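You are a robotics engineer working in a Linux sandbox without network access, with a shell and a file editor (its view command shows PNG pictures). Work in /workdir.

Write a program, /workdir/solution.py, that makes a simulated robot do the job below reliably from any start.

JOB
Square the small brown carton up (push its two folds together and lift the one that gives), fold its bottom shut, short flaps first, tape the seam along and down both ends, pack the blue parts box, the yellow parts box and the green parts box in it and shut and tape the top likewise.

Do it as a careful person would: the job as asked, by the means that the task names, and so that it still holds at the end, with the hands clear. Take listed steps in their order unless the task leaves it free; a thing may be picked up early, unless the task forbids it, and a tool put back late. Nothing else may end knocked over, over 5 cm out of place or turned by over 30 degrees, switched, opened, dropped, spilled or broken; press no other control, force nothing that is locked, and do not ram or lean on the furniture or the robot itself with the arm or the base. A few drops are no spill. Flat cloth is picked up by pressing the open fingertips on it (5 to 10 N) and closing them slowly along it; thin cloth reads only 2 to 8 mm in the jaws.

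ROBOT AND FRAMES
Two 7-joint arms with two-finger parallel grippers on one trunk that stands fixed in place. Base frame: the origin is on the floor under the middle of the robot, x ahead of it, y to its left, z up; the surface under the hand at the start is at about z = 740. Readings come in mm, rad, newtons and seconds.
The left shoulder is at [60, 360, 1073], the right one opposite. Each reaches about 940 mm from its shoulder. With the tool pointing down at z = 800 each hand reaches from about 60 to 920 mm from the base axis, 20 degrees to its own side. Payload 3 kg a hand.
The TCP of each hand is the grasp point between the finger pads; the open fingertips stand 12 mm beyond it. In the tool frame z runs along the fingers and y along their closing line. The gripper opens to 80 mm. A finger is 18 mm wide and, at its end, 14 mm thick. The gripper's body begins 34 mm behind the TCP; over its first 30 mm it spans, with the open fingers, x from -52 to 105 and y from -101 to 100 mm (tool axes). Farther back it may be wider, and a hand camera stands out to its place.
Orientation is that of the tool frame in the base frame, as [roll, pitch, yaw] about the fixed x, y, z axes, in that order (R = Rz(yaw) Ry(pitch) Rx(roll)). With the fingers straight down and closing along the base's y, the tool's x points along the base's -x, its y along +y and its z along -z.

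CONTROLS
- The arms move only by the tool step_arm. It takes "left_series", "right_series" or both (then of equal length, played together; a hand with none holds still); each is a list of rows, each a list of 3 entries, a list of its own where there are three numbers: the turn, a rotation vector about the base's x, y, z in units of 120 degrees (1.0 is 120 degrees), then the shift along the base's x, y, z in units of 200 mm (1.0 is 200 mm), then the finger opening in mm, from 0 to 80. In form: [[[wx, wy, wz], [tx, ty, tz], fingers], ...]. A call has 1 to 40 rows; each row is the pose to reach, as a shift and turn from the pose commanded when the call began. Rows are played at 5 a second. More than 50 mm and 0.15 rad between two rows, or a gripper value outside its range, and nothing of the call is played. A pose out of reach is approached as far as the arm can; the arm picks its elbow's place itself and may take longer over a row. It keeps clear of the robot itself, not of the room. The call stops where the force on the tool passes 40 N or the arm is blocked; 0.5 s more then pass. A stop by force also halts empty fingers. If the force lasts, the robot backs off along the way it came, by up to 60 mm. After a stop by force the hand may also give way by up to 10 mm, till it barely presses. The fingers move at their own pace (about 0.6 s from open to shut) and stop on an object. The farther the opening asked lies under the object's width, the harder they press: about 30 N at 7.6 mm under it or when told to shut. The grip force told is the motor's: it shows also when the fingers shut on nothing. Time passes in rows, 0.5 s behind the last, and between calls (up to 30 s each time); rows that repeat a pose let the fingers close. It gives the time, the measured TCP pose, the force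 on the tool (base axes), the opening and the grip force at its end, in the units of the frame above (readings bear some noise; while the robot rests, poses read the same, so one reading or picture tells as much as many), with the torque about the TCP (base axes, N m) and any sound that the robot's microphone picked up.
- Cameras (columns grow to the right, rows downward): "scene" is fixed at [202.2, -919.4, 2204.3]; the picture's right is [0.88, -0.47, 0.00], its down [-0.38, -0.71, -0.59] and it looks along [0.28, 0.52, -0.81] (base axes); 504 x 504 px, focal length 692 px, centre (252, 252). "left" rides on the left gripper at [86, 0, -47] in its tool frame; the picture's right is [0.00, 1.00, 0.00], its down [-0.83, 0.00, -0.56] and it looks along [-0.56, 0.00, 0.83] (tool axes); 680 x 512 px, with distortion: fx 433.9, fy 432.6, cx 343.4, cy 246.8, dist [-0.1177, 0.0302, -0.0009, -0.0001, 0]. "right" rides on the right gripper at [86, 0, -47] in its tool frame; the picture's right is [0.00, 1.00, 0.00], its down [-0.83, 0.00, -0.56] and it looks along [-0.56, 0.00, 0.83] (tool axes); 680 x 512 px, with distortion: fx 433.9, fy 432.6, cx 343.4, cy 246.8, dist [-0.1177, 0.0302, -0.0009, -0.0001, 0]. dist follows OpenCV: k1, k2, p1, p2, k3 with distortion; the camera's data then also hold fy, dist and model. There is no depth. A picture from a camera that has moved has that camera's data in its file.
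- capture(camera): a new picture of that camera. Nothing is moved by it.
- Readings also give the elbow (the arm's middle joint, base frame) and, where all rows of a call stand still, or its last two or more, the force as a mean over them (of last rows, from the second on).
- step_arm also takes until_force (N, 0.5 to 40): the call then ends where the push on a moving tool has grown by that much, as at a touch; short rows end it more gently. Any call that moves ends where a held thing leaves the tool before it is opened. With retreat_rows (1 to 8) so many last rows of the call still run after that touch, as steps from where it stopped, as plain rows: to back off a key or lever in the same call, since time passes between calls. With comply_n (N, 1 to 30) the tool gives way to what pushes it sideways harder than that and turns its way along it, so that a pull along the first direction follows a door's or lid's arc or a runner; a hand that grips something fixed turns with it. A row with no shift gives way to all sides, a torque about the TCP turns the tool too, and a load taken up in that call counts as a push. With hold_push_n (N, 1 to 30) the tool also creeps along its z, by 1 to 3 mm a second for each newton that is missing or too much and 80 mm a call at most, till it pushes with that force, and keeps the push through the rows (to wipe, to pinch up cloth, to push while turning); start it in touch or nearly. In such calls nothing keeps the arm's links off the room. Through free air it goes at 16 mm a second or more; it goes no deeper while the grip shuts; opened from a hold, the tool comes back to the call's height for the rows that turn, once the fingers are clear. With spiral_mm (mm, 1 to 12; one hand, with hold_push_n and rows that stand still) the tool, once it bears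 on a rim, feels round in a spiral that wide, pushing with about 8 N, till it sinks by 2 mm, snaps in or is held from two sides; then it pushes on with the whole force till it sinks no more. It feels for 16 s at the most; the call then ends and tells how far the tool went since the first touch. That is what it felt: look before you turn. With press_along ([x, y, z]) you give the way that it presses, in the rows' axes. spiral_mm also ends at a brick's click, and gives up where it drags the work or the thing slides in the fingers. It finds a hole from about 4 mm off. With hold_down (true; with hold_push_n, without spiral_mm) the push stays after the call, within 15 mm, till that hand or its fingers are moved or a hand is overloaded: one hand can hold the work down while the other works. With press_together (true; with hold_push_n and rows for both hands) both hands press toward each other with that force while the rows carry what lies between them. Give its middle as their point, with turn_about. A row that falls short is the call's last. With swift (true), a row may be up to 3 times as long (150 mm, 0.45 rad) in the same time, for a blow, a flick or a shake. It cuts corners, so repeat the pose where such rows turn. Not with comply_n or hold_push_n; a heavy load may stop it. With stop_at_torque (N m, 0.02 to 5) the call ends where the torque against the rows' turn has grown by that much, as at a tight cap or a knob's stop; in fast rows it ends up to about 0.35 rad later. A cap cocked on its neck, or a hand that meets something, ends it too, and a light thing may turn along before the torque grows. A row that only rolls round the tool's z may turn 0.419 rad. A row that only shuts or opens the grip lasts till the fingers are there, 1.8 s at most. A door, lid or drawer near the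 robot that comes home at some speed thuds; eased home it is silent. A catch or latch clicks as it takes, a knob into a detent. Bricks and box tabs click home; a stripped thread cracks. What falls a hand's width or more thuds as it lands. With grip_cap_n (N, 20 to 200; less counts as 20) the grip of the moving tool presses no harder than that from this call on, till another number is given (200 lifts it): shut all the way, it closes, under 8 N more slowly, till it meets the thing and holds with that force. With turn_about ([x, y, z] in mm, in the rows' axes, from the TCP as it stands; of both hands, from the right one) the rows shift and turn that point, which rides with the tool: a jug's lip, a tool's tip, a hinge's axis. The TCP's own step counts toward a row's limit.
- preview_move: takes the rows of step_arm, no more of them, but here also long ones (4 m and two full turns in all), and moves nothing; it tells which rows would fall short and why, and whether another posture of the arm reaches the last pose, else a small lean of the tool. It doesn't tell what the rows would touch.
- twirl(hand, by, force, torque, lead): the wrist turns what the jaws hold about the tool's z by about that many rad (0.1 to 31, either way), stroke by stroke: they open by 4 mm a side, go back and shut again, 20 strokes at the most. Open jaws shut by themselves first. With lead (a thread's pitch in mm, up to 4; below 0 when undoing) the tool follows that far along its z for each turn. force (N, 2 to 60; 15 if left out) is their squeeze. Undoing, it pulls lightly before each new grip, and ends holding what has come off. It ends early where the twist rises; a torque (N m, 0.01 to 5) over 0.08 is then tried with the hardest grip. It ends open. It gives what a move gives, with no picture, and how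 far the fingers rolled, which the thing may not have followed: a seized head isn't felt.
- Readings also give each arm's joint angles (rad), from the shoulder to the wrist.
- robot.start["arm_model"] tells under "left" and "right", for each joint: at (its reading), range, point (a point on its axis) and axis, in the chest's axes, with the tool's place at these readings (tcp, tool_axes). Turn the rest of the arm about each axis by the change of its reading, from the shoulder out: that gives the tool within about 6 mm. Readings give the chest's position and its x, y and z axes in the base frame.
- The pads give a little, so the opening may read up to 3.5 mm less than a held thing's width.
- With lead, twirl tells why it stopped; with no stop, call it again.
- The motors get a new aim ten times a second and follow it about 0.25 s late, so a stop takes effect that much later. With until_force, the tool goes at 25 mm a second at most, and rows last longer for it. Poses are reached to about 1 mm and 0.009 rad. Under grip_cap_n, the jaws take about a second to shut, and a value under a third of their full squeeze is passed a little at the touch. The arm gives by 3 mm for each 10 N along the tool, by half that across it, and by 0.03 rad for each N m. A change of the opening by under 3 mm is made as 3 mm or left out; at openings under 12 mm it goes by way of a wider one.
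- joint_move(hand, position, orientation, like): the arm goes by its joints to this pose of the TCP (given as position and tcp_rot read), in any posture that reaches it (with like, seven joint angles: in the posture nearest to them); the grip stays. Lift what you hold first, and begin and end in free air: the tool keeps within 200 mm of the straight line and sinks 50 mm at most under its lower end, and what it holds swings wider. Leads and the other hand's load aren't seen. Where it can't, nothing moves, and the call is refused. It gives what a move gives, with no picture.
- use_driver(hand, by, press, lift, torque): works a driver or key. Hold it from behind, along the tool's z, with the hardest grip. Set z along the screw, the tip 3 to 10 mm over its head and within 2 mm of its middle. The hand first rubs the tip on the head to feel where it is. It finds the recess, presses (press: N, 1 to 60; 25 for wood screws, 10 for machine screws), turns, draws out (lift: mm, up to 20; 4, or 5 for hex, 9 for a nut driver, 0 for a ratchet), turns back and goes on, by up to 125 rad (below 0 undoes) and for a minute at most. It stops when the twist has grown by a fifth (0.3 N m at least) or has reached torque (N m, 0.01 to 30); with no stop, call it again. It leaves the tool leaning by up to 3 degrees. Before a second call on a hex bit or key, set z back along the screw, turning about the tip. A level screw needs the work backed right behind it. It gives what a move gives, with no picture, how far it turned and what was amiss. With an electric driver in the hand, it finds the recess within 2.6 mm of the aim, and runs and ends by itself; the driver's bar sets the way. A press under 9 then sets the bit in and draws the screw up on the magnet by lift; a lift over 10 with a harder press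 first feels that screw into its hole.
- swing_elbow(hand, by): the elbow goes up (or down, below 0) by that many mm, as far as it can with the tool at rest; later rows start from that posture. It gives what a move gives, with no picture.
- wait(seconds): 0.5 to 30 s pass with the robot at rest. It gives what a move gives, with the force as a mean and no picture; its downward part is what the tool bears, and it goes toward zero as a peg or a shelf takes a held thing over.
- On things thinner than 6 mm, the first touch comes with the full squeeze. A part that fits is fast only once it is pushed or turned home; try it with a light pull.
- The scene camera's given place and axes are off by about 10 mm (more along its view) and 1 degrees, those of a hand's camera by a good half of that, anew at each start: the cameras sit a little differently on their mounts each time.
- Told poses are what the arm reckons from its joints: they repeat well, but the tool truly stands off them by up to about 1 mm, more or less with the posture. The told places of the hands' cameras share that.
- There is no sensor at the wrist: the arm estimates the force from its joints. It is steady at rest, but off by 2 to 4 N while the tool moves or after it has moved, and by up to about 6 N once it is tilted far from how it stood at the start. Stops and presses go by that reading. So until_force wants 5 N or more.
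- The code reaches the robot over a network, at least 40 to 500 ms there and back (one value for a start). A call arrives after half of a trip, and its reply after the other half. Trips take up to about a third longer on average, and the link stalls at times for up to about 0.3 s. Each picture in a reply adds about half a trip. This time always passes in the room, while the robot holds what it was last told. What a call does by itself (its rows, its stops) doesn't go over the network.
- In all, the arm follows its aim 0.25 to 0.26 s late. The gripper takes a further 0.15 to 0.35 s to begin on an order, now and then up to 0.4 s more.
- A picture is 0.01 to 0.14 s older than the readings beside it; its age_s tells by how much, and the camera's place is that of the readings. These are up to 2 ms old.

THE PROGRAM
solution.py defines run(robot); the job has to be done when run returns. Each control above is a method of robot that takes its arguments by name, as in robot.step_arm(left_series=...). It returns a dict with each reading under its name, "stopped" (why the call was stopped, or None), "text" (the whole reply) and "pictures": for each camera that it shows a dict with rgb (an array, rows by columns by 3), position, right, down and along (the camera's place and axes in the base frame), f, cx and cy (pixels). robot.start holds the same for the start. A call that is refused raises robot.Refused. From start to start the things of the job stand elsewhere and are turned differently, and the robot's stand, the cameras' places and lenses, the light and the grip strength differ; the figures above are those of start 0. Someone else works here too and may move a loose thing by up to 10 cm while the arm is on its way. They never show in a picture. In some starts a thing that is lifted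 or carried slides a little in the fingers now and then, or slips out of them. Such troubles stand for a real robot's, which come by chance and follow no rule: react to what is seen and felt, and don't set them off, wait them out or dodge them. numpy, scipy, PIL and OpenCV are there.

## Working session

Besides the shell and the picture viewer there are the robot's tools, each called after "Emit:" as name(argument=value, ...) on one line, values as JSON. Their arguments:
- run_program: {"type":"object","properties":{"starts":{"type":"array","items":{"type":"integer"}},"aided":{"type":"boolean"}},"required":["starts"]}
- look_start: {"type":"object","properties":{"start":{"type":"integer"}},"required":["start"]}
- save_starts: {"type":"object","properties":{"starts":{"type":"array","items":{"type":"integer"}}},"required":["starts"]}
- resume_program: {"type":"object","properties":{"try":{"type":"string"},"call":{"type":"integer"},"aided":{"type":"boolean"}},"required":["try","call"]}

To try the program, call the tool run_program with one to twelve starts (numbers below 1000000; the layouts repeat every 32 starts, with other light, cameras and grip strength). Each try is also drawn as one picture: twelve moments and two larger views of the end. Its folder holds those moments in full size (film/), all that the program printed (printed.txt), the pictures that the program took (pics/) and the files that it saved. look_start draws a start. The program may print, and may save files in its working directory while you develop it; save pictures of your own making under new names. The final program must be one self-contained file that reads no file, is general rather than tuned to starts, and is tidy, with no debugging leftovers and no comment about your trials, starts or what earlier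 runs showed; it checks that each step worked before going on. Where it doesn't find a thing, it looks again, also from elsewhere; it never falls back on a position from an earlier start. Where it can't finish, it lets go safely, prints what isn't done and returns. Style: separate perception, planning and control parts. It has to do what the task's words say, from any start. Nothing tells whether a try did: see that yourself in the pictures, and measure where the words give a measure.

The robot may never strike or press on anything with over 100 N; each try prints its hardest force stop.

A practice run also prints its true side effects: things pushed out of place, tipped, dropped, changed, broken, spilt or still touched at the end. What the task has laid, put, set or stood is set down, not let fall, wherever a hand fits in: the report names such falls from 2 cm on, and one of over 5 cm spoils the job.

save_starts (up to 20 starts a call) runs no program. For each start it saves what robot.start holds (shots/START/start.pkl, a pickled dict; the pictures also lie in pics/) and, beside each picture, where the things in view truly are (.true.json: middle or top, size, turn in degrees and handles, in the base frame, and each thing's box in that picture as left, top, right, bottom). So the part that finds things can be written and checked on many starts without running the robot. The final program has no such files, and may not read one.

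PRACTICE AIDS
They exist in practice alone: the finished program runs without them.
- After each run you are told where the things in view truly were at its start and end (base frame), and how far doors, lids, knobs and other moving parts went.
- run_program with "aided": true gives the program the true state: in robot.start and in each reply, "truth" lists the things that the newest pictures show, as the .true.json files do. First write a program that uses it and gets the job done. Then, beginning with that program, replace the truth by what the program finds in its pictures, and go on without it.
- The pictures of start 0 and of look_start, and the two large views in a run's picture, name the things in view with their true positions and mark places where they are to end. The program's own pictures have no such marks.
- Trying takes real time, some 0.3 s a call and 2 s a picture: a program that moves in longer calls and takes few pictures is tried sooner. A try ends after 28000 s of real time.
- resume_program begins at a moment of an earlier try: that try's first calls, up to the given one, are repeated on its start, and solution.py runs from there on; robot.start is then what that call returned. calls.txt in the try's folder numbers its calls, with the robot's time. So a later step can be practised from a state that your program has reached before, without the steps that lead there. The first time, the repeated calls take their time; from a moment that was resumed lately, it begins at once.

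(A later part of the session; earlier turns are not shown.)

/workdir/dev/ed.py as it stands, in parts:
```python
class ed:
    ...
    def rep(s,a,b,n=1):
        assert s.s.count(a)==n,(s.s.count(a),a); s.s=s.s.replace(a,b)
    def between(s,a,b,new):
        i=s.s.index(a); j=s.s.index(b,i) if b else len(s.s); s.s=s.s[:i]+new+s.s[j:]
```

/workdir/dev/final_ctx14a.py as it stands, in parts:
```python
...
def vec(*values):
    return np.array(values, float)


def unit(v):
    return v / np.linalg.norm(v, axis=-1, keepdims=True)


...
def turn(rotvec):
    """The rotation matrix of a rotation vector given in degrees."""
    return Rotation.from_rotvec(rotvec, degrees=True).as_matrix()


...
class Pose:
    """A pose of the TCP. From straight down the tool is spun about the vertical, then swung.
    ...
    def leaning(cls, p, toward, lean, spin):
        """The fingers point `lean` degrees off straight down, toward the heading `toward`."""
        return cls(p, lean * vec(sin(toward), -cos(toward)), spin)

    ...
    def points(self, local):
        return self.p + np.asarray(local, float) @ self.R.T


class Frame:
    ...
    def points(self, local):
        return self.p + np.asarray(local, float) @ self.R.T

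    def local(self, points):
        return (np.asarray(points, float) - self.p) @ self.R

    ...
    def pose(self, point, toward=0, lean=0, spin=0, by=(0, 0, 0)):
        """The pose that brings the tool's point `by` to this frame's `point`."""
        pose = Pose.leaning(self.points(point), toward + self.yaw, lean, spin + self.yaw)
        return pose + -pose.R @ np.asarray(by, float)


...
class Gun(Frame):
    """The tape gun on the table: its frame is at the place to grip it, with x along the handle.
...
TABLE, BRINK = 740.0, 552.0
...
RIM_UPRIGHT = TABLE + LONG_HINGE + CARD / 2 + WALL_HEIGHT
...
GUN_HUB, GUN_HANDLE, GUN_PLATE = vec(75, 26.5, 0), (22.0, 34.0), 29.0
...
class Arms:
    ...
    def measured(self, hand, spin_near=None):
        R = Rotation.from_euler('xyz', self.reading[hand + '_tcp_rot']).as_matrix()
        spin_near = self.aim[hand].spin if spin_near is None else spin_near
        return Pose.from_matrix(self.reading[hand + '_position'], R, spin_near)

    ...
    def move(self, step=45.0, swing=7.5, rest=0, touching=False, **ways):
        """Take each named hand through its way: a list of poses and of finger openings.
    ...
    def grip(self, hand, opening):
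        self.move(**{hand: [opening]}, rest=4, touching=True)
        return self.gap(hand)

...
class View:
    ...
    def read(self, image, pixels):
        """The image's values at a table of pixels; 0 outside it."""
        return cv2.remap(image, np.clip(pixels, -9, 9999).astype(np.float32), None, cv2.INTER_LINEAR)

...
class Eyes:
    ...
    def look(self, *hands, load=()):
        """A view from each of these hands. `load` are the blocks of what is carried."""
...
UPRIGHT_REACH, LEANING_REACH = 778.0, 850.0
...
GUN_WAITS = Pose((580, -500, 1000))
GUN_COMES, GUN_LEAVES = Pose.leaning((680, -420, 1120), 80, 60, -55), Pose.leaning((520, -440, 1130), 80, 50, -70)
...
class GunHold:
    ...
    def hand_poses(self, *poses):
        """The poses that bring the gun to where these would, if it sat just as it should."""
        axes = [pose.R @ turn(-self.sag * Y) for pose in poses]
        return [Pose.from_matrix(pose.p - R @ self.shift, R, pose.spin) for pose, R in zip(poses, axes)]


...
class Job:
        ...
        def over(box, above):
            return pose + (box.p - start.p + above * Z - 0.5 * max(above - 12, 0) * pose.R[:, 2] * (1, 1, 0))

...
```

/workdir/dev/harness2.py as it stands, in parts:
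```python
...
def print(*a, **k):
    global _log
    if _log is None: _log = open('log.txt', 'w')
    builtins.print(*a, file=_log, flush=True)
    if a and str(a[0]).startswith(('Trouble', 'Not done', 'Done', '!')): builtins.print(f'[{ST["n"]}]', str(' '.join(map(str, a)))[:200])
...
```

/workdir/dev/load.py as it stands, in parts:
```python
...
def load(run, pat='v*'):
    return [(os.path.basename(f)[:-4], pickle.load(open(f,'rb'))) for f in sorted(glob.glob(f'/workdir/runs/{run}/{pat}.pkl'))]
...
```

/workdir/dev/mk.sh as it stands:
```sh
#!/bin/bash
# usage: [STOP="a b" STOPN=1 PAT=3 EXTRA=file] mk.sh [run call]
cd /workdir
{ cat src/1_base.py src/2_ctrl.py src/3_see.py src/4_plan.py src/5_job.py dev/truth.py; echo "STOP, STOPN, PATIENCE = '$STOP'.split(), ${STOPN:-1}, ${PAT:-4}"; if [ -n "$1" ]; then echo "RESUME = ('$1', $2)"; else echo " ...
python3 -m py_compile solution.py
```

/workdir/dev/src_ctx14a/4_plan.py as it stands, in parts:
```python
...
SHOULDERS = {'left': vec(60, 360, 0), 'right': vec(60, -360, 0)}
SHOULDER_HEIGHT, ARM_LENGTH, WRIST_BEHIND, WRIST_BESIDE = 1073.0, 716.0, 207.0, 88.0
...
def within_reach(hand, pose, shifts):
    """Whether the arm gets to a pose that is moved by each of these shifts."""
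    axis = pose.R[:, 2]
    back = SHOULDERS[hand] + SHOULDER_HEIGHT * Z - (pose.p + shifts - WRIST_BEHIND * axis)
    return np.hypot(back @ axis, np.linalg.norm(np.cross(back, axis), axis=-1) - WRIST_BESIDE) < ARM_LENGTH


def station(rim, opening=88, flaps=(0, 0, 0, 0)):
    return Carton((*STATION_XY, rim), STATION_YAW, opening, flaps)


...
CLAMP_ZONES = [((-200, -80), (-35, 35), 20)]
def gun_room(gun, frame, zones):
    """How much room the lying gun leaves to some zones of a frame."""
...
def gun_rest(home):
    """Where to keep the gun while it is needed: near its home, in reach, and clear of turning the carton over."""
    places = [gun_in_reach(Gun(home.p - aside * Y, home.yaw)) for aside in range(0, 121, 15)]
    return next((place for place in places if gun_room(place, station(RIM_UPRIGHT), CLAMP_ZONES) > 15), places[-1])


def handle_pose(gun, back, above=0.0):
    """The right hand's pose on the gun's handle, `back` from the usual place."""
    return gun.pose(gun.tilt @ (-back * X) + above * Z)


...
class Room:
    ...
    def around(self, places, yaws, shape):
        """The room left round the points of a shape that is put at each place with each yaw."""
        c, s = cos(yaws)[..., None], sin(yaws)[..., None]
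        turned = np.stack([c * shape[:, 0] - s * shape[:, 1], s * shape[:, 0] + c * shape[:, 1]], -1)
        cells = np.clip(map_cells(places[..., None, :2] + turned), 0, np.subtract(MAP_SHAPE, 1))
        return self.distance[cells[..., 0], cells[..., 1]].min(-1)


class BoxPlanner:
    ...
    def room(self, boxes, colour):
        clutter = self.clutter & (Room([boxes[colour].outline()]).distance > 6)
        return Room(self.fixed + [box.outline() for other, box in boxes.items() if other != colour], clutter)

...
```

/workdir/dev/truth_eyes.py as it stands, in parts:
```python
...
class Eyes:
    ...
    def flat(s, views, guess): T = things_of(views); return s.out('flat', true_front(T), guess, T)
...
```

Emit:
resume_program(try="090_start224", call=188, aided=true)

```text
start 224: the program ran to its end; ended at 395 s after 13 calls; force stops 0; side effects: pc carton back bottom is still touched; pc carton front bottom is still touched; pc gun is still touched; picture: runs/092_start224/film.png
truly, at the start (base frame, mm): small brown carton middle [730.0, -100.0, 742.0], turned -90.0 degrees; blue parts box middle [637.0, 227.0, 760.0], turned 119.0 degrees; small brown carton inside top [685.0, -100.0, 828.0], turned -90.0 degrees; yellow parts box middle [662.0, 92.0, 760.0], turned 39.0 degrees; green parts box middle [856.0, 103.0, 760.0], turned -52.0 degrees; small brown carton front bottom flap middle [636.0, -100.0, 742.0], turned to 0.0 degrees (shut 90.0, open 0.0); small brown carton left bottom flap middle [640.0, -65.0, 749.0], turned to 0.0 degrees (shut 90.0, open 0.0); small brown carton back bottom flap middle [636.0, -270.0, 752.0], turned to 0.0 degrees (shut 90.0, open 0.0); small brown carton right bottom flap middle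 [640.0, -305.0, 745.0], turned to -0.0 degrees (shut 90.0, open 0.0); small brown carton left wall middle [730.0, -65.0, 749.0], turned to 2.0 degrees (shut 90.0, open 0.0); small brown carton back wall middle [730.0, -270.0, 752.0], turned to 178.0 degrees (shut 90.0, open 0.0); red button middle [640.0, 380.0, 746.0], turned -90.0 degrees; small brown carton right wall middle [730.0, -305.0, 745.0], turned to 2.0 degrees (shut 90.0, open 0.0); blue upper shell middle [760.0, 360.0, 750.0], turned 5.0 degrees; cream shaft socket middle [633.0, 459.0, 750.0], turned -80.0 degrees; small brown carton left top flap middle [820.0, -65.0, 749.0], turned to 0.0 degrees (shut 90.0, open 0.0)
truly, at the end (base frame, mm): small brown carton middle [644.0, -310.0, 876.0], turned -14.0 degrees; small brown carton inside top [666.0, -226.0, 921.0], turned -14.0 degrees; green parts box middle [856.0, 103.0, 760.0], turned -52.0 degrees; small brown carton left bottom flap middle [592.0, -209.0, 923.0], turned to 90.0 degrees (shut 90.0, open 0.0); red tape gun middle [752.0, -525.0, 827.0], turned 8.0 degrees; small brown carton left wall middle [551.0, -196.0, 876.0], turned to 87.7 degrees (shut 90.0, open 0.0); small brown carton front bottom flap middle [655.0, -268.0, 927.0], turned to 90.3 degrees (shut 90.0, open 0.0); small brown carton back bottom flap middle [683.0, -185.0, 927.0], turned to 90.3 degrees (shut 90.0, open 0.0); small brown carton back wall middle [693.0, -143.0, 876.0], turned to 92.3 degrees (shut 90.0, open 0.0); small brown carton left top flap middle [551.0, -196.0, 786.0], turned to 0.0 degrees (shut 90.0, open 0.0); small brown carton right bottom flap middle [745.0, -244.0, 923.0], turned to 90.0 degrees (shut 90.0, open 0.0); small brown carton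 front top flap middle [645.0, -309.0, 783.0], turned to 1.1 degrees (shut 90.0, open 0.0); small brown carton right wall middle [787.0, -257.0, 876.0], turned to 87.7 degrees (shut 90.0, open 0.0); small brown carton right top flap middle [787.0, -257.0, 787.0], turned to -0.0 degrees (shut 90.0, open 0.0)
truly, parts that move: small brown carton front bottom flap turns from 90 (shut) to 0 (open) degrees: 0 at the start, 0 to 90.3 on the way, 90.3 at the end; small brown carton left bottom flap turns from 90 (shut) to 0 (open) degrees: 0 at the start, 0 to 90 on the way, 90 at the end; small brown carton back bottom flap turns from 90 (shut) to 0 (open) degrees: 0 at the start, 0 to 90.3 on the way, 90.3 at the end; small brown carton right bottom flap turns from 90 (shut) to 0 (open) degrees: -0 at the start, -0 to 90 on the way, 90 at the end; small brown carton left wall turns from 90 (shut) to 0 (open) degrees: 2 at the start, 2 to 87.7 on the way, 87.7 at the end; small brown carton back wall turns from 90 (shut) to 0 (open) degrees: 178 at the start, 92.3 to 178 on the way, 92.3 at the end; small brown carton right wall turns from 90 (shut) to 0 (open) degrees: 2 at the start, 2 to 87.7 on the way, 87.7 at the end; small brown carton left top flap turns from 90 (shut) to 0 (open) degrees: 0 at the start, 0 to 0 on the way, 0 at the end
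[2] ! cap80 t=377.1 sag -0.1 h[54.1 -0.2  0. ] c[-38.6  17.3  -0.1] gap 22.0 grip 20.9 F[-1.5 -0.8 -0.4] lag[-0.2  0.1  0. ]
[3] ! cap200 t=379.1 sag -0.1 h[54.1 -0.1 -0.1] c[-38.7  17.2  -0.2] gap 22.0 grip 20.7 F[-1.5 -0.7 -0.5] lag[-0.2  0.1 -0.1]
[4] ! rolled36 t=382.2 sag -1.3 h[54.6  0.   1.1] c[-39.   17.7  -1.1] gap 22.0 grip 20.9 F[ 0.  -1.7 -1.2] lag[ 0.4  0.5 -0.6]
[5] ! up t=383.4 sag -1.0 h[54.5  0.3  1.1] c[-38.9  17.6  -0.6] gap 22.0 grip 20.9 F[ 1.1 -1.8 -4. ] lag[0. 0. 0.]
[6] ! roll33 t=385.6 sag -1.5 h[54.7  0.1  1.4] c[-38.8  17.3  -1. ] gap 22.0 grip 21.0 F[ 0.5 -1.5 -4.5] lag[0. 0. 0.]
[7] ! roll30 t=387.0 sag -1.3 h[54.1  0.1  1.5] c[-39.3  17.5  -0.7] gap 22.0 grip 20.7 F[ 1.2 -1.5 -4.6] lag[0. 0. 0.]
[8] ! roll27 t=388.4 sag -1.3 h[54.9 -0.3  1.4] c[-38.7  17.7  -0.7] gap 22.0 grip 20.9 F[ 1.2 -1.8 -3.1] lag[0. 0. 0.]
[9] ! roll24 t=389.7 sag -0.8 h[53.9  0.3  0.8] c[-38.6  17.7  -0.6] gap 22.0 grip 21.6 F[ 0.8 -1.  -3.9] lag[0. 0. 0.]
[10] ! roll21 t=391.1 sag -1.2 h[54.7 -0.5  1.1] c[-38.8  17.   -0.8] gap 22.0 grip 21.2 F[ 1.6 -2.4 -3.9] lag[0. 0. 0.]
[11] ! roll18 t=392.5 sag -0.8 h[54.7  0.4  0.6] c[-38.8  17.4  -0.7] gap 22.0 grip 20.8 F[ 1.3 -0.5 -4.8] lag[0. 0. 0.]
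[12] ! roll15 t=393.9 sag 18.6 h[ 52.6   0.6 -17. ] c[-37.   17.6  13.2] gap 22.0 grip 20.9 F[ 0.2 -1.1 -5.4] lag[0. 0. 0.]
[13] ! roll12 t=395.3 sag 18.0 h[ 52.1  -0.2 -16.8] c[-37.1  17.3  12.3] gap 22.0 grip 20.8 F[-0.2 -1.6 -4.2] lag[0. 0. 0.]
```

```bash
cd /workdir; python3 - <<'E'
import glob,pickle,collections,numpy as np,re
d=collections.defaultdict(list)
for r in sorted(glob.glob('runs/*')):
    s=int(r.split('start')[-1])
    if len(d[s])>=2: continue
    for f in (glob.glob(r+'/v*_takegun_r.pkl')+glob.glob(r+'/v*_pack_r.pkl')+glob.glob(r+'/v*_seegunhold_r.pkl'))[:6]:
        try: x=pickle.load(open(f,'rb'))['reading']
        except Exception: continue
        if x['right_finger_force']>10: d[s].append(x['right_finger_force'])
print(sorted((round(float(np.mean(v)),1),s) for s,v in d.items() if v))
E
grep -n "def gun_blocks" -B3 -A32 src/3_see.py | head -70
```

```text
[(20.1, 189), (21.0, 187), (22.7, 120), (22.9, 85), (22.9, 140), (24.0, 41), (24.8, 151), (24.9, 69), (25.7, 169), (26.3, 145), (26.8, 123), (26.9, 94), (29.1, 66), (29.8, 51), (31.2, 129), (32.8, 75), (32.8, 115), (32.9, 103), (33.3, 143), (35.1, 107), (35.8, 72), (36.5, 128), (36.8, 80), (37.0, 134), (37.1, 90), (38.7, 35), (39.2, 95), (39.9, 77), (39.9, 131), (40.1, 110), (40.2, 100), (42.1, 57), (43.9, 146), (44.4, 138)]
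369-             'gun': [HANDLE_BLOCK, *disc_blocks(GUN_HUB, 55.5, 24)]}
370-
371-
372:def gun_blocks(gun, stuff):
373-    """The gun's red parts, which are its handle and the hub of its roll; or its handle and the whole roll."""
374-    return placed(GUN_PARTS[stuff], gun.p, gun.R @ gun.tilt)
375-
376-
377-def carton_values(carton):
378-    return vec(*carton.p[:2], carton.yaw, carton.opening, *carton.flaps)
379-
380-
381-def carton_model(height):
382-    return lying_blocks if height == TABLE else lambda *values: standing_blocks(height, *values)
383-
384-
385-def carton_fitter(views, carton):
386-    return Fitter(carton_model(carton.p[2]), views, ('card', 'tape', 'red', *COLOURS), carton.p, 3.5, solid=-1)
387-
388-
389-def looseness(carton):
390-    """How far off the opening and the flaps' angles may be: a bent flap rests anywhere, unless it is held shut."""
391-    if carton.opening < 10:
392-        return np.full(5, 0.01)
393-    return np.append(3, np.select([carton.flaps < 15, carton.flaps == 90], [2, 0.01], 10))
394-
395-
396-def fit_carton(views, guess, loose=None):
397-    """How well the carton fits near a guess, and the carton as it fits best, or None."""
398-    fitter, start = carton_fitter(views, guess), carton_values(guess)
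399-    loose, found = looseness(guess) if loose is None else np.maximum(loose, 0.01), [(0, None)]
400-    spread = vec(6, 6, 2, *np.minimum(loose, 4))
401-    for place, yaw, count in ((8, 3, 48), (35, 8, 90), (70, 14, 150), (70, 25, 240)):
402-        values = fitter.refine(fitter.search(start, [place, place, yaw, *loose], 14, count), spread, (10, 6))
403-        for flap in 4 + np.flatnonzero(loose[1:] > 5):
404-            choices = np.arange(-12, 95, 3.0)
```

```bash
cd /workdir; grep -H "SAG" runs/*/log.txt | awk -F'[/:]' '{r=$2; $1=$2=$3=""; print r, $0}' | cut -c1-110 | awk '{k=$1; if (c[k]++<4) print}' | grep -v "true -\?[01]\.[0-9] " | head -40; grep -h "inhand" runs/*start189/log.txt | grep "red t" | head -8; sed -n 352,370p src/3_see.py
```

```text
067_start72        [151] SAG [ 4.  -1.4] x-0.4 true 4.0 1.2 x-0.3
067_start72        [166] SAG [4.5 0.3] x-0.4 true 4.3 1.3 x0.2
067_start72        [222] SAG [ 2.5 -1.5] x-0.1 true 2.7 -0.8 x0.6
067_start72        [237] SAG [ 2.9 -0.3] x-0.1 true 2.9 -0.6 x0.0
067_start94        [167] SAG [5.6 0.1] x0.5 true 5.1 0.2 x0.6
067_start94        [223] SAG [ 4.4 -0.3] x-0.5 true 4.0 0.5 x-0.5
067_start94        [238] SAG [5.2 0.9] x-0.5 true 4.1 0.8 x-0.4
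070_start77        [188] SAG [2.7 0.3] x2.4 true 2.6 -0.7 x2.2
073_start146        [332] SAG [4.  0.2] x0.1 true 3.1 -2.3 x3.4
073_start146        [348] SAG [4.3 0.4] x3.5 true 3.6 -0.2 x3.8
074_start140        [147] SAG [11.6 -2.2] x-0.3 true 11.7 -0.1 x-0.5
074_start140        [431] SAG [19.7  0.2] x-0.6 true 17.5 -0.3 x-4.0
076_start140        [161] SAG [ 9.6 -0.1] x-0.5 true 9.4 0.0 x-2.8
076_start140        [163] SAG [11.   0.6] x-0.5 true 9.7 -0.5 x-2.6
076_start187        [154] SAG None x-0.0 true 18.1 -0.3 x-3.3
076_start187        [156] SAG None x-0.0 true 18.4 0.0 x-3.1
076_start189        [151] SAG None x-2.5 true 18.1 -0.1 x-5.3
076_start189        [153] SAG None x-2.5 true 17.7 0.3 x-5.4
    [132] inhand grasp_gun red t c[-40.   17.5  -0.7] h[52.9 -0.5 -0.7] tilt 0 g22.1 z768
    [134] inhand take_gun red t c[-40.3  16.9  -0.3] h[52.7  0.1 -0.6] tilt 1 g22.1 z999
    [135] inhand lay_tape red t c[-40.4  17.4  -0.2] h[53.  -0.4 -1.7] tilt 90 g22.1 z1041
    [137] inhand roll red t c[-40.   18.6  -0.1] h[53.1 -1.4 -1.1] tilt 90 g22.1 z1042
    [138] inhand roll red t c[-40.   20.7  -1.3] h[51.6 -4.  -1.1] tilt 90 g23.5 z1098
    [139] inhand roll red t c[-42.1  17.5  -0.5] h[50.9  0.7 -0.9] tilt 90 g22.1 z1124
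    [140] inhand roll red t c[-42.1  17.   -0.9] h[50.9  0.2 -1.3] tilt 90 g22.1 z1124
    [141] inhand roll red t c[-42.2  17.4  -0.7] h[50.8  0.5 -1.1] tilt 90 g22.1 z1124
        """How well the stuff ends at the model's outline, from 0 to 1, and how long a piece of outline shows."""
        blocks, sums = self.whole(*values), np.zeros((2, 2))
        for view, votes, shrink in zip(self.views, self.votes, self.shrinks):
            inside = view.silhouette(blocks, shrink)
            grown = lambda mask, by: cv2.dilate(mask, np.ones((2 * by + 1, 2 * by + 1), np.uint8))
            bands = (grown(1 - inside, 2) - grown(1 - inside, 1), 1), (grown(inside, 2) - grown(inside, 1), -1)
            sums += [(np.sum(band * (sign * votes > 0.1)), np.sum(band * (np.abs(votes) > 0.1)))
                     for band, sign in bands]
        return (sums[:, 0] / (sums[:, 1] + 1)).min(), sums[:, 1].min() * self.grain


def disc_blocks(middle, radius, z):
    return [placed([block(radius * cos(15), radius * sin(15), z)], middle, turn(30 * k * Z))[0] for k in range(6)]


HANDLE_BLOCK = block((-114, 13), 9.5, 13.5)
GUN_PARTS = {'red': [HANDLE_BLOCK, *disc_blocks(GUN_HUB, 35.7, (22, 24))],
             'gun': [HANDLE_BLOCK, *disc_blocks(GUN_HUB, 55.5, 24)]}
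```

```bash
cd /workdir; cat > dev/x9.py <<'E'
def state(job):
    a = job.arms; m = a.measured('right')
    for g in a.reading.get('truth') or []:
        if g['name'].endswith('tape gun'):
            c, h = [(np.array(p, float) - m.p) @ m.R for p in (g['centre'], g['handles'][0])]
            return np.degrees(np.arctan2(c[2] - h[2], h[0] - c[0])), (c[0] + h[0]) / 2 - 7.6, np.array(g['centre'], float)
def experiment(job):
    a = job.arms; a.opening['right'] = 60; a.opening['left'] = 80
    job.eyes.look('right')
    p = a.aim['right']; gun0 = Gun(p.p, p.spin); pivot = vec(0, -31.5, -29)
    for back in (-12, -6, 4, 8):
        a.move(right=[30, gun0.pose((0, 0, 0))], rest=3); before = state(job)
        gun = Gun(gun0.points((-back, 0, 0)), gun0.yaw)
        a.move(right=gun.pose((0, 0, 0)), step=3, rest=1, touching=True); a.grip('right', 0); s = state(job)
        print('!', back, f'x {s[1]:.1f} gun moved {s[2] - before[2]}')
        rolled = lambda ang, up=0: gun.pose(pivot + turn(ang * X) @ -pivot + up * Z, 90, ang)
        a.move(right=[rolled(k) for k in range(0, 37, 6)] + [rolled(42, 20), rolled(48, 60)], step=10, swing=4, touching=True)
        for ang in range(48, -1, -3):
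            a.move(right=rolled(ang, 60), rest=1); s = state(job)
            if s[0] > 5: break
        print('!', back, f'roll {ang} sag {s[0]:.1f} x {s[1]:.1f}')
        if s[0] < 5:
            for step in (25, 45):
                a.move(right=[rolled(0, 160), rolled(0, 60), rolled(0, 160), rolled(0, 60)], step=step); print('! shake', step, state(job)[0].round(1))
        a.move(right=[rolled(0, 60), rolled(0, 0)], step=5, touching=True); a.grip('right', 30)
        s = state(job); gun0 = Gun(a.aim['right'].points((s[1], 0, 0)), gun0.yaw)
E
EXTRA=dev/x9.py dev/mk.sh
```

```text
(no output)
```

Emit:
resume_program(try="090_start224", call=187, aided=true)

```text
start 224: the program ran to its end; ended at 498 s after 80 calls; force stops 0; side effects: pc carton back bottom is still touched; pc carton front bottom is still touched; picture: runs/093_start224/film.png
truly, at the start (base frame, mm): small brown carton middle [730.0, -100.0, 742.0], turned -90.0 degrees; blue parts box middle [637.0, 227.0, 760.0], turned 119.0 degrees; small brown carton inside top [685.0, -100.0, 828.0], turned -90.0 degrees; yellow parts box middle [662.0, 92.0, 760.0], turned 39.0 degrees; green parts box middle [856.0, 103.0, 760.0], turned -52.0 degrees; small brown carton front bottom flap middle [636.0, -100.0, 742.0], turned to 0.0 degrees (shut 90.0, open 0.0); small brown carton left bottom flap middle [640.0, -65.0, 749.0], turned to 0.0 degrees (shut 90.0, open 0.0); small brown carton back bottom flap middle [636.0, -270.0, 752.0], turned to 0.0 degrees (shut 90.0, open 0.0); small brown carton right bottom flap middle [640.0, -305.0, 745.0], turned to -0.0 degrees (shut 90.0, open 0.0); small brown carton left wall middle [730.0, -65.0, 749.0], turned to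 2.0 degrees (shut 90.0, open 0.0); small brown carton back wall middle [730.0, -270.0, 752.0], turned to 178.0 degrees (shut 90.0, open 0.0); red button middle [640.0, 380.0, 746.0], turned -90.0 degrees; small brown carton right wall middle [730.0, -305.0, 745.0], turned to 2.0 degrees (shut 90.0, open 0.0); blue upper shell middle [760.0, 360.0, 750.0], turned 5.0 degrees; cream shaft socket middle [633.0, 459.0, 750.0], turned -80.0 degrees; small brown carton left top flap middle [820.0, -65.0, 749.0], turned to 0.0 degrees (shut 90.0, open 0.0)
truly, at the end (base frame, mm): small brown carton middle [644.0, -310.0, 876.0], turned -14.0 degrees; blue parts box middle [637.0, 227.0, 760.0], turned 119.0 degrees; yellow parts box middle [810.0, 258.0, 760.0], turned -180.0 degrees; green parts box middle [856.0, 103.0, 760.0], turned -52.0 degrees; small brown carton left bottom flap middle [592.0, -209.0, 923.0], turned to 90.0 degrees (shut 90.0, open 0.0); small brown carton left wall middle [551.0, -196.0, 876.0], turned to 87.7 degrees (shut 90.0, open 0.0); red tape gun middle [757.0, -519.0, 769.0], turned 5.0 degrees; small brown carton front bottom flap middle [655.0, -268.0, 927.0], turned to 90.3 degrees (shut 90.0, open 0.0); small brown carton back bottom flap middle [683.0, -185.0, 927.0], turned to 90.3 degrees (shut 90.0, open 0.0); small brown carton back wall middle [693.0, -143.0, 876.0], turned to 92.3 degrees (shut 90.0, open 0.0); small brown carton left top flap middle [551.0, -196.0, 786.0], turned to 0.0 degrees (shut 90.0, open 0.0); small brown carton right bottom flap middle [745.0, -244.0, 923.0], turned to 90.0 degrees (shut 90.0, open 0.0); small brown carton front top flap middle [644.0, -309.0, 783.0], turned to 1.0 degrees (shut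 90.0, open 0.0); small brown carton back top flap middle [693.0, -144.0, 783.0], turned to 0.6 degrees (shut 90.0, open 0.0)
truly, parts that move: small brown carton front bottom flap turns from 90 (shut) to 0 (open) degrees: 0 at the start, -4.4 to 90.3 on the way, 90.3 at the end; small brown carton left bottom flap turns from 90 (shut) to 0 (open) degrees: 0 at the start, 0 to 117 on the way, 90 at the end; small brown carton back bottom flap turns from 90 (shut) to 0 (open) degrees: 0 at the start, -2.9 to 90.3 on the way, 90.3 at the end; small brown carton right bottom flap turns from 90 (shut) to 0 (open) degrees: -0 at the start, -0.4 to 118.9 on the way, 90 at the end; small brown carton left wall turns from 90 (shut) to 0 (open) degrees: 2 at the start, 2 to 89.5 on the way, 87.7 at the end; small brown carton back wall turns from 90 (shut) to 0 (open) degrees: 178 at the start, 90.5 to 178 on the way, 92.3 at the end; small brown carton right wall turns from 90 (shut) to 0 (open) degrees: 2 at the start, 2 to 89.5 on the way, 87.7 at the end; small brown carton left top flap turns from 90 (shut) to 0 (open) degrees: 0 at the start, 0 to 0 on the way, 0 at the end
[4] ! -12 x 10.7 gun moved [2. 2. 0.]
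[22] ! -12 roll 0 sag -0.1 x 11.1
[23] ! shake 25 10.6
[24] ! shake 45 12.4
[29] ! -6 x 6.6 gun moved [0. 0. 0.]
[47] ! -6 roll 0 sag -0.6 x 6.8
[48] ! shake 25 18.6
[49] ! shake 45 18.2
[54] ! 4 x -4.2 gun moved [0. 0. 0.]
[64] ! 4 roll 24 sag 18.8 x -4.3
[69] ! 8 x -7.6 gun moved [0. 0. 0.]
[78] ! 8 roll 27 sag 19.4 x -6.8
```

```bash
cd /workdir; cat dev/load.py; python3 - <<'E'
import pickle
g=pickle.load(open('dev/guns.pkl','rb')); print(type(g), len(g)); print(list(g.items())[:3] if isinstance(g,dict) else g[:3])
E
```

```text
import sys,glob,pickle,os; sys.path.insert(0,'/workdir/dev')
for f in ('1_base','2_ctrl','3_see','4_plan'): exec(compile(open(f'/workdir/src/{f}.py').read(),f,'exec'))
exec(open('/workdir/dev/truth.py').read())
def load(run, pat='v*'):
    return [(os.path.basename(f)[:-4], pickle.load(open(f,'rb'))) for f in sorted(glob.glob(f'/workdir/runs/{run}/{pat}.pkl'))]
def cameras(run):
    st=pickle.load(open(f'/workdir/runs/{run}/state.pkl','rb')); e=st[max(st)]['eyes']['cameras']; C={}
    for h in HANDS: C[h]=Camera(); C[h].__dict__.update(e[h][2])
    return C
def view(d,C): return View(d['pic'],C[d['cam']],d['way'])
import json
def pic(run, n, hand='right'):
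    f=f'/workdir/runs/{run}/pics/{n:03d}_{hand}'; d=json.load(open(f+'.json')); d['rgb']=cv2.imread(f+'.png')[...,::-1].copy(); return d
def hand_of(d):
    Rc=np.column_stack([d['right'],d['down'],d['along']]); Rt=np.column_stack([(0,1,0),unit(vec(-.83,0,-.56)),unit(vec(-.56,0,.83))])
    u,_,v=np.linalg.svd(Rc@Rt.T); R=u@v; return Pose.from_matrix(np.array(d['position'])-R@vec(86,0,-47),R,0)
def raw_view(run,n,hand='right',gap=22,C=None):
    d=pic(run,n,hand); h=hand_of(d); return View(d,C or Camera(),hand_blocks(h,gap,True)),h
<class 'dict'> 32
[(0, array([ 744.37924502, -528.43070856,    5.02648585])), (1, array([ 706.19920019, -558.49171622,    9.34390759])), (2, array([ 744.41262865, -571.55130878,   19.19499567]))]
```

```bash
cd /workdir; cat > /tmp/ed1.py <<'E'
import sys; sys.path.insert(0,'dev')
from ed import ed
with ed('4_plan') as f:
    f.rep('''def within_reach(hand, pose, shifts):
    """Whether the arm gets to a pose that is moved by each of these shifts."""''','''def reach_left(hand, pose, shifts=0):
    """How much of the arm's length is left at a pose that is moved by each of these shifts."""''')
    f.rep("return np.hypot(back @ axis, np.linalg.norm(np.cross(back, axis), axis=-1) - WRIST_BESIDE) < ARM_LENGTH",
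          "return ARM_LENGTH - np.hypot(back @ axis, np.linalg.norm(np.cross(back, axis), axis=-1) - WRIST_BESIDE)")
    f.rep("return within_reach(hand, pose, shifts) * room.around(", "return (reach_left(hand, pose, shifts) > 0) * room.around(")
    f.between("def gun_in_reach(gun):", "def gun_rest(home):", '''def handle_pose(gun, back, above=0.0):
    """The right hand's pose on the gun's handle, `back` from the usual place."""
    return gun.pose(gun.tilt @ (-back * X) + above * Z)


def tipping_way(gun, back=0, side=-1, most=36):
    """The right hand's way to tip the gun over its left (1) or right (-1) edge.

    It is lifted and set down tipped to the right, since lying flat its weight would turn it in the jaws.
    """
    pivot = vec(0, GUN_PLATE * side, TABLE - gun.p[2])
    arm = gun.local(handle_pose(gun, back).p) - pivot
    return [gun.pose(pivot + turn(-angle * side * X) @ arm + angle / 5 * Z, -90 * side, angle)
            for angle in range(0, most + 1, 6)]


def gun_in_reach(gun):
    """The place nearest to the gun's from which the right hand can lift it."""
    inward, left = unit(SHOULDERS['right'] - gun.p * (1, 1, 0)), reach_left('right', tipping_way(gun)[-1])
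    return gun if left > 10 else Gun(gun.p + (25 - left) * inward, gun.yaw, gun.tipped)


''')
    f.between('''def handle_pose(gun, back, above=0.0):
    """The right hand's pose on the gun's handle, `back` from the usual place."""
    return gun.pose(gun.tilt @ (-back * X) + above * Z)


GUN_OVER''', "_BRINK = Gun", "GUN_OVER")
    f.between("        pivot = vec(0, GUN_PLATE * side, TABLE - start.p[2])", "        low = self.way[-1]", "        self.way = tipping_way(start, self.back, side, most)\n")
    f.rep("Gun(start.points((0, pivot[1] - side * pivot[2], 0)), start.yaw, gun.tipped - side)", "Gun(start.points(side * (GUN_PLATE + start.p[2] - TABLE) * Y), start.yaw, gun.tipped - side)")
E
cat dev/ed.py; python3 /tmp/ed1.py; sed -n 58,112p src/4_plan.py; python3 - <<'E'
exec(open('dev/load.py').read())
np.set_printoptions(precision=0,suppress=True)
g=pickle.load(open('dev/guns.pkl','rb'))
for k,v in g.items():
    h=Gun(v[:2],v[2]); r=gun_rest(h)
    print(k,v,'up %.0f'%np.linalg.norm((h.p-SHOULDERS['right'])[:2]),'left %.0f'%reach_left('right',tipping_way(h)[-1]),'rest',r.p[:2],r.p[:2]-h.p[:2],'left %.0f'%reach_left('right',tipping_way(r)[-1]),'room %.0f'%gun_room(r, station(RIM_UPRIGHT), CLAMP_ZONES))
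E
```

```text
class ed:
    def __init__(s,name): s.p='/workdir/'+(name if '/' in name else 'src/'+name+'.py'); s.s=open(s.p).read()
    def __enter__(s): return s
    def __exit__(s,t,*a):
        if t is None: open(s.p,'w').write(s.s)
    def rep(s,a,b,n=1):
        assert s.s.count(a)==n,(s.s.count(a),a); s.s=s.s.replace(a,b)
    def between(s,a,b,new):
        i=s.s.index(a); j=s.s.index(b,i) if b else len(s.s); s.s=s.s[:i]+new+s.s[j:]


def handle_pose(gun, back, above=0.0):
    """The right hand's pose on the gun's handle, `back` from the usual place."""
    return gun.pose(gun.tilt @ (-back * X) + above * Z)


def tipping_way(gun, back=0, side=-1, most=36):
    """The right hand's way to tip the gun over its left (1) or right (-1) edge.

    It is lifted and set down tipped to the right, since lying flat its weight would turn it in the jaws.
    """
    pivot = vec(0, GUN_PLATE * side, TABLE - gun.p[2])
    arm = gun.local(handle_pose(gun, back).p) - pivot
    return [gun.pose(pivot + turn(-angle * side * X) @ arm + angle / 5 * Z, -90 * side, angle)
            for angle in range(0, most + 1, 6)]


def gun_in_reach(gun):
    """The place nearest to the gun's from which the right hand can lift it."""
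    inward, left = unit(SHOULDERS['right'] - gun.p * (1, 1, 0)), reach_left('right', tipping_way(gun)[-1])
    return gun if left > 10 else Gun(gun.p + (25 - left) * inward, gun.yaw, gun.tipped)


def gun_rest(home):
    """Where to keep the gun while it is needed: near its home, in reach, and clear of turning the carton over."""
    places = [gun_in_reach(Gun(home.p - aside * Y, home.yaw)) for aside in range(0, 121, 15)]
    return next((place for place in places if gun_room(place, station(RIM_UPRIGHT), CLAMP_ZONES) > 15), places[-1])


GUN_OVER_BRINK = Gun((BRINK + 57, -498), 20, 2)


class Righting:
    """The right hand's ways to roll a tipped gun back by a quarter turn and to leave it, and how it should lie then.

    From an edge the gun soon drops onto its plate by itself. From its back it has to be rolled all the way, by
    the end of its handle and out over the brink, where the hand has room to go level and to let the handle down.
    """

    def __init__(self, gun, rest):
        side, on_back = int(np.sign(gun.tipped)), gun.tipped == 2
        self.back, most, let_down = (95, 90, 30) if on_back else (45, 36, 0)
        start = GUN_OVER_BRINK if on_back else Gun(rest.points((0, 45 - 30 * side, 0)), rest.yaw, side)
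        self.way = tipping_way(start, self.back, side, most)
        low = self.way[-1] + -let_down * Z
        self.way_off = [low, low + -70 * low.R[:, 2]]
        self.end = Gun(start.points(side * (GUN_PLATE + start.p[2] - TABLE) * Y), start.yaw, gun.tipped - side)


def squaring_place(flat, gun):
    """Where the flat carton has to lie: its bottom flaps out over the table's edge, its right fold clear of the gun."""
    hinge = flat.points((-WALL_HEIGHT / 2, LEFT_FOLD, 0))[0]
    if 570 < hinge < 600 and abs(flat.yaw) < 7 and -310 < flat.p[1] < 20 and gun_room(gun, flat, SQUARING_ZONES) > 7:
        return flat
0 [ 744. -528.    5.] up 705 left 30 rest [ 744. -528.] [0. 0.] left 30 room 111
1 [ 706. -558.    9.] up 676 left 41 rest [ 706. -558.] [0. 0.] left 41 room 93
2 [ 744. -572.   19.] up 716 left -19 rest [ 702. -559.] [-42.  13.] left 24 room 77
3 [ 817. -634.   10.] up 805 left -93 rest [ 705. -594.] [-111.   40.] left 23 room 118
4 [ 756. -576.   26.] up 729 left -44 rest [ 690. -556.] [-66.  20.] left 24 room 57
5 [ 692. -529.   12.] up 654 left 60 rest [ 692. -529.] [0. 0.] left 60 room 59
6 [ 705. -539.    5.] up 669 left 61 rest [ 705. -539.] [0. 0.] left 61 room 84
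7 [ 726. -658.   12.] up 729 left -31 rest [ 674. -635.] [-51.  23.] left 24 room 137
8 [ 743. -672.   35.] up 751 left -91 rest [ 637. -624.] [-106.   48.] left 24 room 89
9 [ 716. -711.   25.] up 744 left -76 rest [ 627. -664.] [-89.  48.] left 24 room 138
10 [ 707. -525.    1.] up 668 left 74 rest [ 707. -525.] [0. 0.] left 74 room 82
11 [ 820. -601.   -0.] up 797 left -56 rest [ 742. -576.] [-77.  25.] left 23 room 144
12 [ 719. -598.    5.] up 701 left 19 rest [ 719. -598.] [0. 0.] left 19 room 136
13 [ 803. -712.    2.] up 822 left -104 rest [ 686. -656.] [-117.   55.] left 22 room 174
14 [ 700. -690.    6.] up 720 left -16 rest [ 663. -672.] [-36.  19.] left 24 room 176
15 [ 708. -577.   -1.] up 683 left 55 rest [ 708. -577.] [0. 0.] left 55 room 121
16 [ 727. -720.    5.] up 758 left -53 rest [ 658. -683.] [-69.  37.] left 23 room 187
17 [ 733. -511.    6.] up 690 left 45 rest [ 733. -511.] [0. 0.] left 45 room 91
18 [ 692. -602.   -1.] up 677 left 55 rest [ 692. -602.] [0. 0.] left 55 room 134
19 [ 727. -726.    3.] up 761 left -54 rest [ 658. -688.] [-70.  38.] left 23 room 194
20 [ 710. -598.   25.] up 692 left -11 rest [ 677. -585.] [-33.  12.] left 24 room 75
21 [ 809. -575.    3.] up 779 left -43 rest [ 744. -556.] [-65.  19.] left 23 room 128
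22 [ 716. -635.    8.] up 712 left -2 rest [ 691. -624.] [-25.  10.] left 24 room 140
23 [ 705. -669.   12.] up 716 left -20 rest [ 665. -650.] [-41.  19.] left 24 room 147
24 [ 673. -585.   21.] up 653 left 34 rest [ 673. -585.] [0. 0.] left 34 room 78
25 [ 721. -678.    9.] up 733 left -32 rest [ 669. -653.] [-51.  25.] left 24 room 156
26 [ 731. -578.  -73.] up 706 left 180 rest [ 731. -578.] [0. 0.] left 180 room 52
27 [ 784. -616.   -4.] up 768 left -23 rest [ 738. -600.] [-46.  16.] left 24 room 162
28 [ 689. -693.   10.] up 711 left -16 rest [ 652. -673.] [-36.  19.] left 24 room 170
29 [ 710. -608.    6.] up 696 left 19 rest [ 710. -608.] [0. 0.] left 19 room 138
30 [ 675. -627.    5.] up 671 left 42 rest [ 675. -627.] [0. 0.] left 42 room 139
31 [ 729. -600.   -5.] up 711 left 35 rest [ 729. -600.] [0. 0.] left 35 room 158
```

```bash
cd /workdir; cat > /tmp/ed1.py <<'E'
import sys; sys.path.insert(0,'dev')
from ed import ed
with ed('4_plan') as f:
    f.between("def handle_pose(gun, back, above=0.0):", "GUN_OVER_BRINK = ", '''def drawn_in(gun, by):
    """The gun, slid toward the right shoulder."""
    return Gun(gun.p + by * unit(SHOULDERS['right'] - gun.p * (1, 1, 0)), gun.yaw, gun.tipped)


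def gun_in_reach(gun):
    """The place nearest to the gun's at which the right hand can take it from straight above."""
    excess = np.linalg.norm((gun.p - SHOULDERS['right'])[:2]) - UPRIGHT_REACH
    return gun if excess < 0 else drawn_in(gun, excess + 14)


def gun_rest(home):
    """Where to keep the gun while it is needed: near its home, in reach, and clear of turning the carton over."""
    places = [gun_in_reach(Gun(home.p - aside * Y, home.yaw)) for aside in range(0, 121, 15)]
    return next((place for place in places if gun_room(place, station(RIM_UPRIGHT), CLAMP_ZONES) > 15), places[-1])


def handle_pose(gun, back, above=0.0):
    """The right hand's pose on the gun's handle, `back` from the usual place."""
    return gun.pose(gun.tilt @ (-back * X) + above * Z)


def tipping_way(gun, back=0, side=-1, most=36):
    """The right hand's way to tip the gun over its left (1) or right (-1) edge."""
    pivot = vec(0, GUN_PLATE * side, TABLE - gun.p[2])
    arm = gun.local(handle_pose(gun, back).p) - pivot
    return [gun.pose(pivot + turn(-angle * side * X) @ arm + angle / 5 * Z, -90 * side, angle)
            for angle in range(0, most + 1, 6)]


def lifting_way(gun):
    """The right hand's way to lift the gun, whose weight would turn it in the jaws if it were lifted flat.

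    It is drawn in as far as the leaning hand needs, and tipped while the table still bears it.
    """
    way = tipping_way(drawn_in(gun, max(20 - reach_left('right', tipping_way(gun)[-1]), 0)))
    return [*way, way[-1] + 60 * Z]


''')
    f.rep("GUN_WAITS = Pose((580, -500, 1000))", "GUN_WAITS = Pose.leaning((580, -500, 1000), 85, 42, -10)")
with ed('5_job') as f:
    f.rep('''                return self.arms.move(right=[self.gun.pose((0, 0, 80)), GUN_WAITS], step=25)
''','''                return self.arms.move(right=self.gun_hold.hand_poses(*lifting_way(self.gun)), step=10, swing=4)
''')
    f.rep("arms.move(right=[GUN_COMES, start + 130 * Z, start], step=25, swing=5, rest=1)", "arms.move(right=[GUN_WAITS, GUN_COMES, start + 130 * Z, start], step=25, swing=5, rest=1)")
    f.rep("if np.linalg.norm(arms.aim['right'].swing) > 20:", "if np.linalg.norm(arms.aim['right'].swing) > 45:")
E
python3 /tmp/ed1.py; STOP=turn_over PAT=2 dev/mk.sh; grep -n "" runs/090_start224/calls.txt | sed -n 168,183p | tr '\n' ';'
```

```text
168:168 332.6 s capture;169:169 334.9 s step_arm;170:170 334.9 s capture;171:171 335.1 s capture;172:172 343.7 s step_arm;173:173 344.9 s joint_move;174:174 346.7 s joint_move;175:175 350.7 s step_arm;176:176 357.5 s step_arm;177:177 358.7 s step_arm;178:178 359.5 s step_arm;179:179 363.5 s step_arm;180:180 363.6 s capture;181:181 363.7 s capture;182:182 367.6 s step_arm;183:183 369.8 s step_arm;
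```

Emit:
run_program(starts=[224,232], aided=true)

```text
start 224: the program ran to its end; ended at 546 s after 245 calls; force stops 0; side effects: none; picture: runs/094_start224/film.png
truly, at the start (base frame, mm): small brown carton middle [730.0, -100.0, 742.0], turned -90.0 degrees; blue parts box middle [637.0, 227.0, 760.0], turned 119.0 degrees; small brown carton inside top [685.0, -100.0, 828.0], turned -90.0 degrees; yellow parts box middle [662.0, 92.0, 760.0], turned 39.0 degrees; green parts box middle [856.0, 103.0, 760.0], turned -52.0 degrees; small brown carton front bottom flap middle [636.0, -100.0, 742.0], turned to 0.0 degrees (shut 90.0, open 0.0); small brown carton left bottom flap middle [640.0, -65.0, 749.0], turned to 0.0 degrees (shut 90.0, open 0.0); small brown carton back bottom flap middle [636.0, -270.0, 752.0], turned to 0.0 degrees (shut 90.0, open 0.0); small brown carton right bottom flap middle [640.0, -305.0, 745.0], turned to -0.0 degrees (shut 90.0, open 0.0); small brown carton left wall middle [730.0, -65.0, 749.0], turned to 2.0 degrees (shut 90.0, open 0.0); small brown carton back wall middle [730.0, -270.0, 752.0], turned to 178.0 degrees (shut 90.0, open 0.0); red button middle [640.0, 380.0, 746.0], turned -90.0 degrees; small brown carton right wall middle [730.0, -305.0, 745.0], turned to 2.0 degrees (shut 90.0, open 0.0); blue upper shell middle [760.0, 360.0, 750.0], turned 5.0 degrees; cream shaft socket middle [633.0, 459.0, 750.0], turned -80.0 degrees; small brown carton left top flap middle [820.0, -65.0, 749.0], turned to 0.0 degrees (shut 90.0, open 0.0)
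truly, at the end (base frame, mm): small brown carton middle [644.0, -308.0, 876.0], turned -15.0 degrees; blue parts box middle [637.0, 227.0, 760.0], turned 119.0 degrees; small brown carton inside top [667.0, -224.0, 921.0], turned -15.0 degrees; yellow parts box middle [811.0, 257.0, 760.0], turned -180.0 degrees; red button middle [640.0, 380.0, 746.0], turned -90.0 degrees; cream shaft socket middle [633.0, 459.0, 750.0], turned -80.0 degrees; small brown carton front bottom flap middle [655.0, -266.0, 927.0], turned to 90.2 degrees (shut 90.0, open 0.0); yellow lock block middle [620.0, 555.0, 748.0], turned -70.0 degrees; small brown carton left bottom flap middle [593.0, -206.0, 923.0], turned to 90.0 degrees (shut 90.0, open 0.0); small brown carton left wall middle [552.0, -194.0, 876.0], turned to 87.7 degrees (shut 90.0, open 0.0); blue upper shell middle [760.0, 360.0, 750.0], turned 5.0 degrees; small brown carton front top flap middle [645.0, -307.0, 783.0], turned to 1.3 degrees (shut 90.0, open 0.0)
truly, parts that move: small brown carton front bottom flap turns from 90 (shut) to 0 (open) degrees: 0 at the start, -4.1 to 90.3 on the way, 90.2 at the end; small brown carton left bottom flap turns from 90 (shut) to 0 (open) degrees: 0 at the start, 0 to 117.6 on the way, 90 at the end; small brown carton back bottom flap turns from 90 (shut) to 0 (open) degrees: 0 at the start, -2.9 to 90.3 on the way, 90.3 at the end; small brown carton right bottom flap turns from 90 (shut) to 0 (open) degrees: -0 at the start, -0.3 to 118.8 on the way, 90 at the end; small brown carton left wall turns from 90 (shut) to 0 (open) degrees: 2 at the start, 2 to 89.8 on the way, 87.7 at the end; small brown carton back wall turns from 90 (shut) to 0 (open) degrees: 178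 at the start, 90.2 to 178 on the way, 92.3 at the end; small brown carton right wall turns from 90 (shut) to 0 (open) degrees: 2 at the start, 2 to 89.8 on the way, 87.7 at the end; small brown carton left top flap turns from 90 (shut) to 0 (open) degrees: 0 at the start, 0 to 0 on the way, 0 at the end
[30] ! moved yellow [662.  92. 760.] -> [811. 257. 760.] tilt 0 in liftbox
[172] Trouble in inspect_tape: the tape does not reach down both ends.
[244] Trouble in inspect_tape: the tape does not reach down both ends.
[245] Not done: shutting and taping its bottom; packing the blue parts box; packing the yellow parts box; packing the green parts box; shutting and taping its top.

start 232: the program ran to its end; ended at 369 s after 175 calls; force stops 0; side effects: none; picture: runs/094_start232/film.png
truly, at the start (base frame, mm): small brown carton middle [737.0, -171.0, 742.0], turned -101.0 degrees; blue parts box middle [616.0, 123.0, 760.0], turned 87.0 degrees; small brown carton inside top [694.0, -162.0, 828.0], turned -101.0 degrees; yellow parts box middle [730.0, 40.0, 760.0], turned -93.0 degrees; green parts box middle [828.0, 120.0, 760.0], turned -109.0 degrees; red button middle [640.0, 280.0, 746.0], turned -90.0 degrees; cream shaft socket middle [633.0, 358.0, 750.0], turned -80.0 degrees; blue upper shell middle [760.0, 260.0, 750.0], turned 5.0 degrees; white catch middle [699.0, 365.0, 745.0], turned -105.0 degrees; yellow lock block middle [620.0, 455.0, 748.0], turned -70.0 degrees; steel spring middle [695.0, 445.0, 744.0], turned -90.0 degrees; small brown carton back bottom flap middle [612.0, -319.0, 752.0], turned to 0.0 degrees (shut 90.0, open 0.0); small brown carton right bottom flap middle [609.0, -354.0, 745.0],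 turned to -0.0 degrees (shut 90.0, open 0.0); small brown carton back wall middle [704.0, -337.0, 752.0], turned to 178.0 degrees (shut 90.0, open 0.0); small brown carton front bottom flap middle [645.0, -152.0, 742.0], turned to 0.0 degrees (shut 90.0, open 0.0); small brown carton right wall middle [697.0, -372.0, 745.0], turned to 2.0 degrees (shut 90.0, open 0.0)
truly, at the end (base frame, mm): small brown carton middle [644.0, -313.0, 876.0], turned -15.0 degrees; blue parts box middle [616.0, 123.0, 760.0], turned 87.0 degrees; small brown carton inside top [666.0, -229.0, 921.0], turned -15.0 degrees; yellow parts box middle [704.0, 55.0, 760.0], turned -90.0 degrees; green parts box middle [828.0, 120.0, 760.0], turned -109.0 degrees; small brown carton front bottom flap middle [655.0, -271.0, 927.0], turned to 90.2 degrees (shut 90.0, open 0.0); small brown carton left bottom flap middle [592.0, -212.0, 923.0], turned to 90.0 degrees (shut 90.0, open 0.0); small brown carton right bottom flap middle [745.0, -248.0, 923.0], turned to 90.0 degrees (shut 90.0, open 0.0); small brown carton back bottom flap middle [683.0, -188.0, 927.0], turned to 90.3 degrees (shut 90.0, open 0.0); small brown carton left wall middle [551.0, -199.0, 876.0], turned to 87.7 degrees (shut 90.0, open 0.0); small brown carton right wall middle [787.0, -260.0, 876.0], turned to 87.7 degrees (shut 90.0, open 0.0); small brown carton front top flap middle [644.0, -312.0, 783.0], turned to 1.7 degrees (shut 90.0, open 0.0); small brown carton back wall middle [694.0, -147.0, 876.0], turned to 92.3 degrees (shut 90.0, open 0.0); small brown carton left top flap middle [551.0, -199.0, 787.0], turned to 0.0 degrees (shut 90.0, open 0.0); small brown carton right top flap middle [787.0, -260.0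, 787.0], turned to -0.0 degrees (shut 90.0, open 0.0); small brown carton back top flap middle [694.0, -147.0, 783.0], turned to 0.0 degrees (shut 90.0, open 0.0)
truly, parts that move: small brown carton back bottom flap turns from 90 (shut) to 0 (open) degrees: 0 at the start, -3 to 90.3 on the way, 90.3 at the end; small brown carton right bottom flap turns from 90 (shut) to 0 (open) degrees: -0 at the start, -0 to 120.2 on the way, 90 at the end; small brown carton back wall turns from 90 (shut) to 0 (open) degrees: 178 at the start, 90.5 to 178 on the way, 92.3 at the end; small brown carton front bottom flap turns from 90 (shut) to 0 (open) degrees: 0 at the start, -4.2 to 90.3 on the way, 90.2 at the end; small brown carton right wall turns from 90 (shut) to 0 (open) degrees: 2 at the start, 2 to 89.5 on the way, 87.7 at the end; small brown carton left bottom flap turns from 90 (shut) to 0 (open) degrees: 0 at the start, 0 to 117.6 on the way, 90 at the end; small brown carton left wall turns from 90 (shut) to 0 (open) degrees: 2 at the start, 2 to 89.5 on the way, 87.7 at the end; small brown carton back top flap turns from 90 (shut) to 0 (open) degrees: 0 at the start, -0.4 to 2.2 on the way, 0 at the end
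[30] ! moved yellow [730.  40. 760.] -> [704.  55. 760.] tilt 0 in liftbox
[175] ! stopped
```

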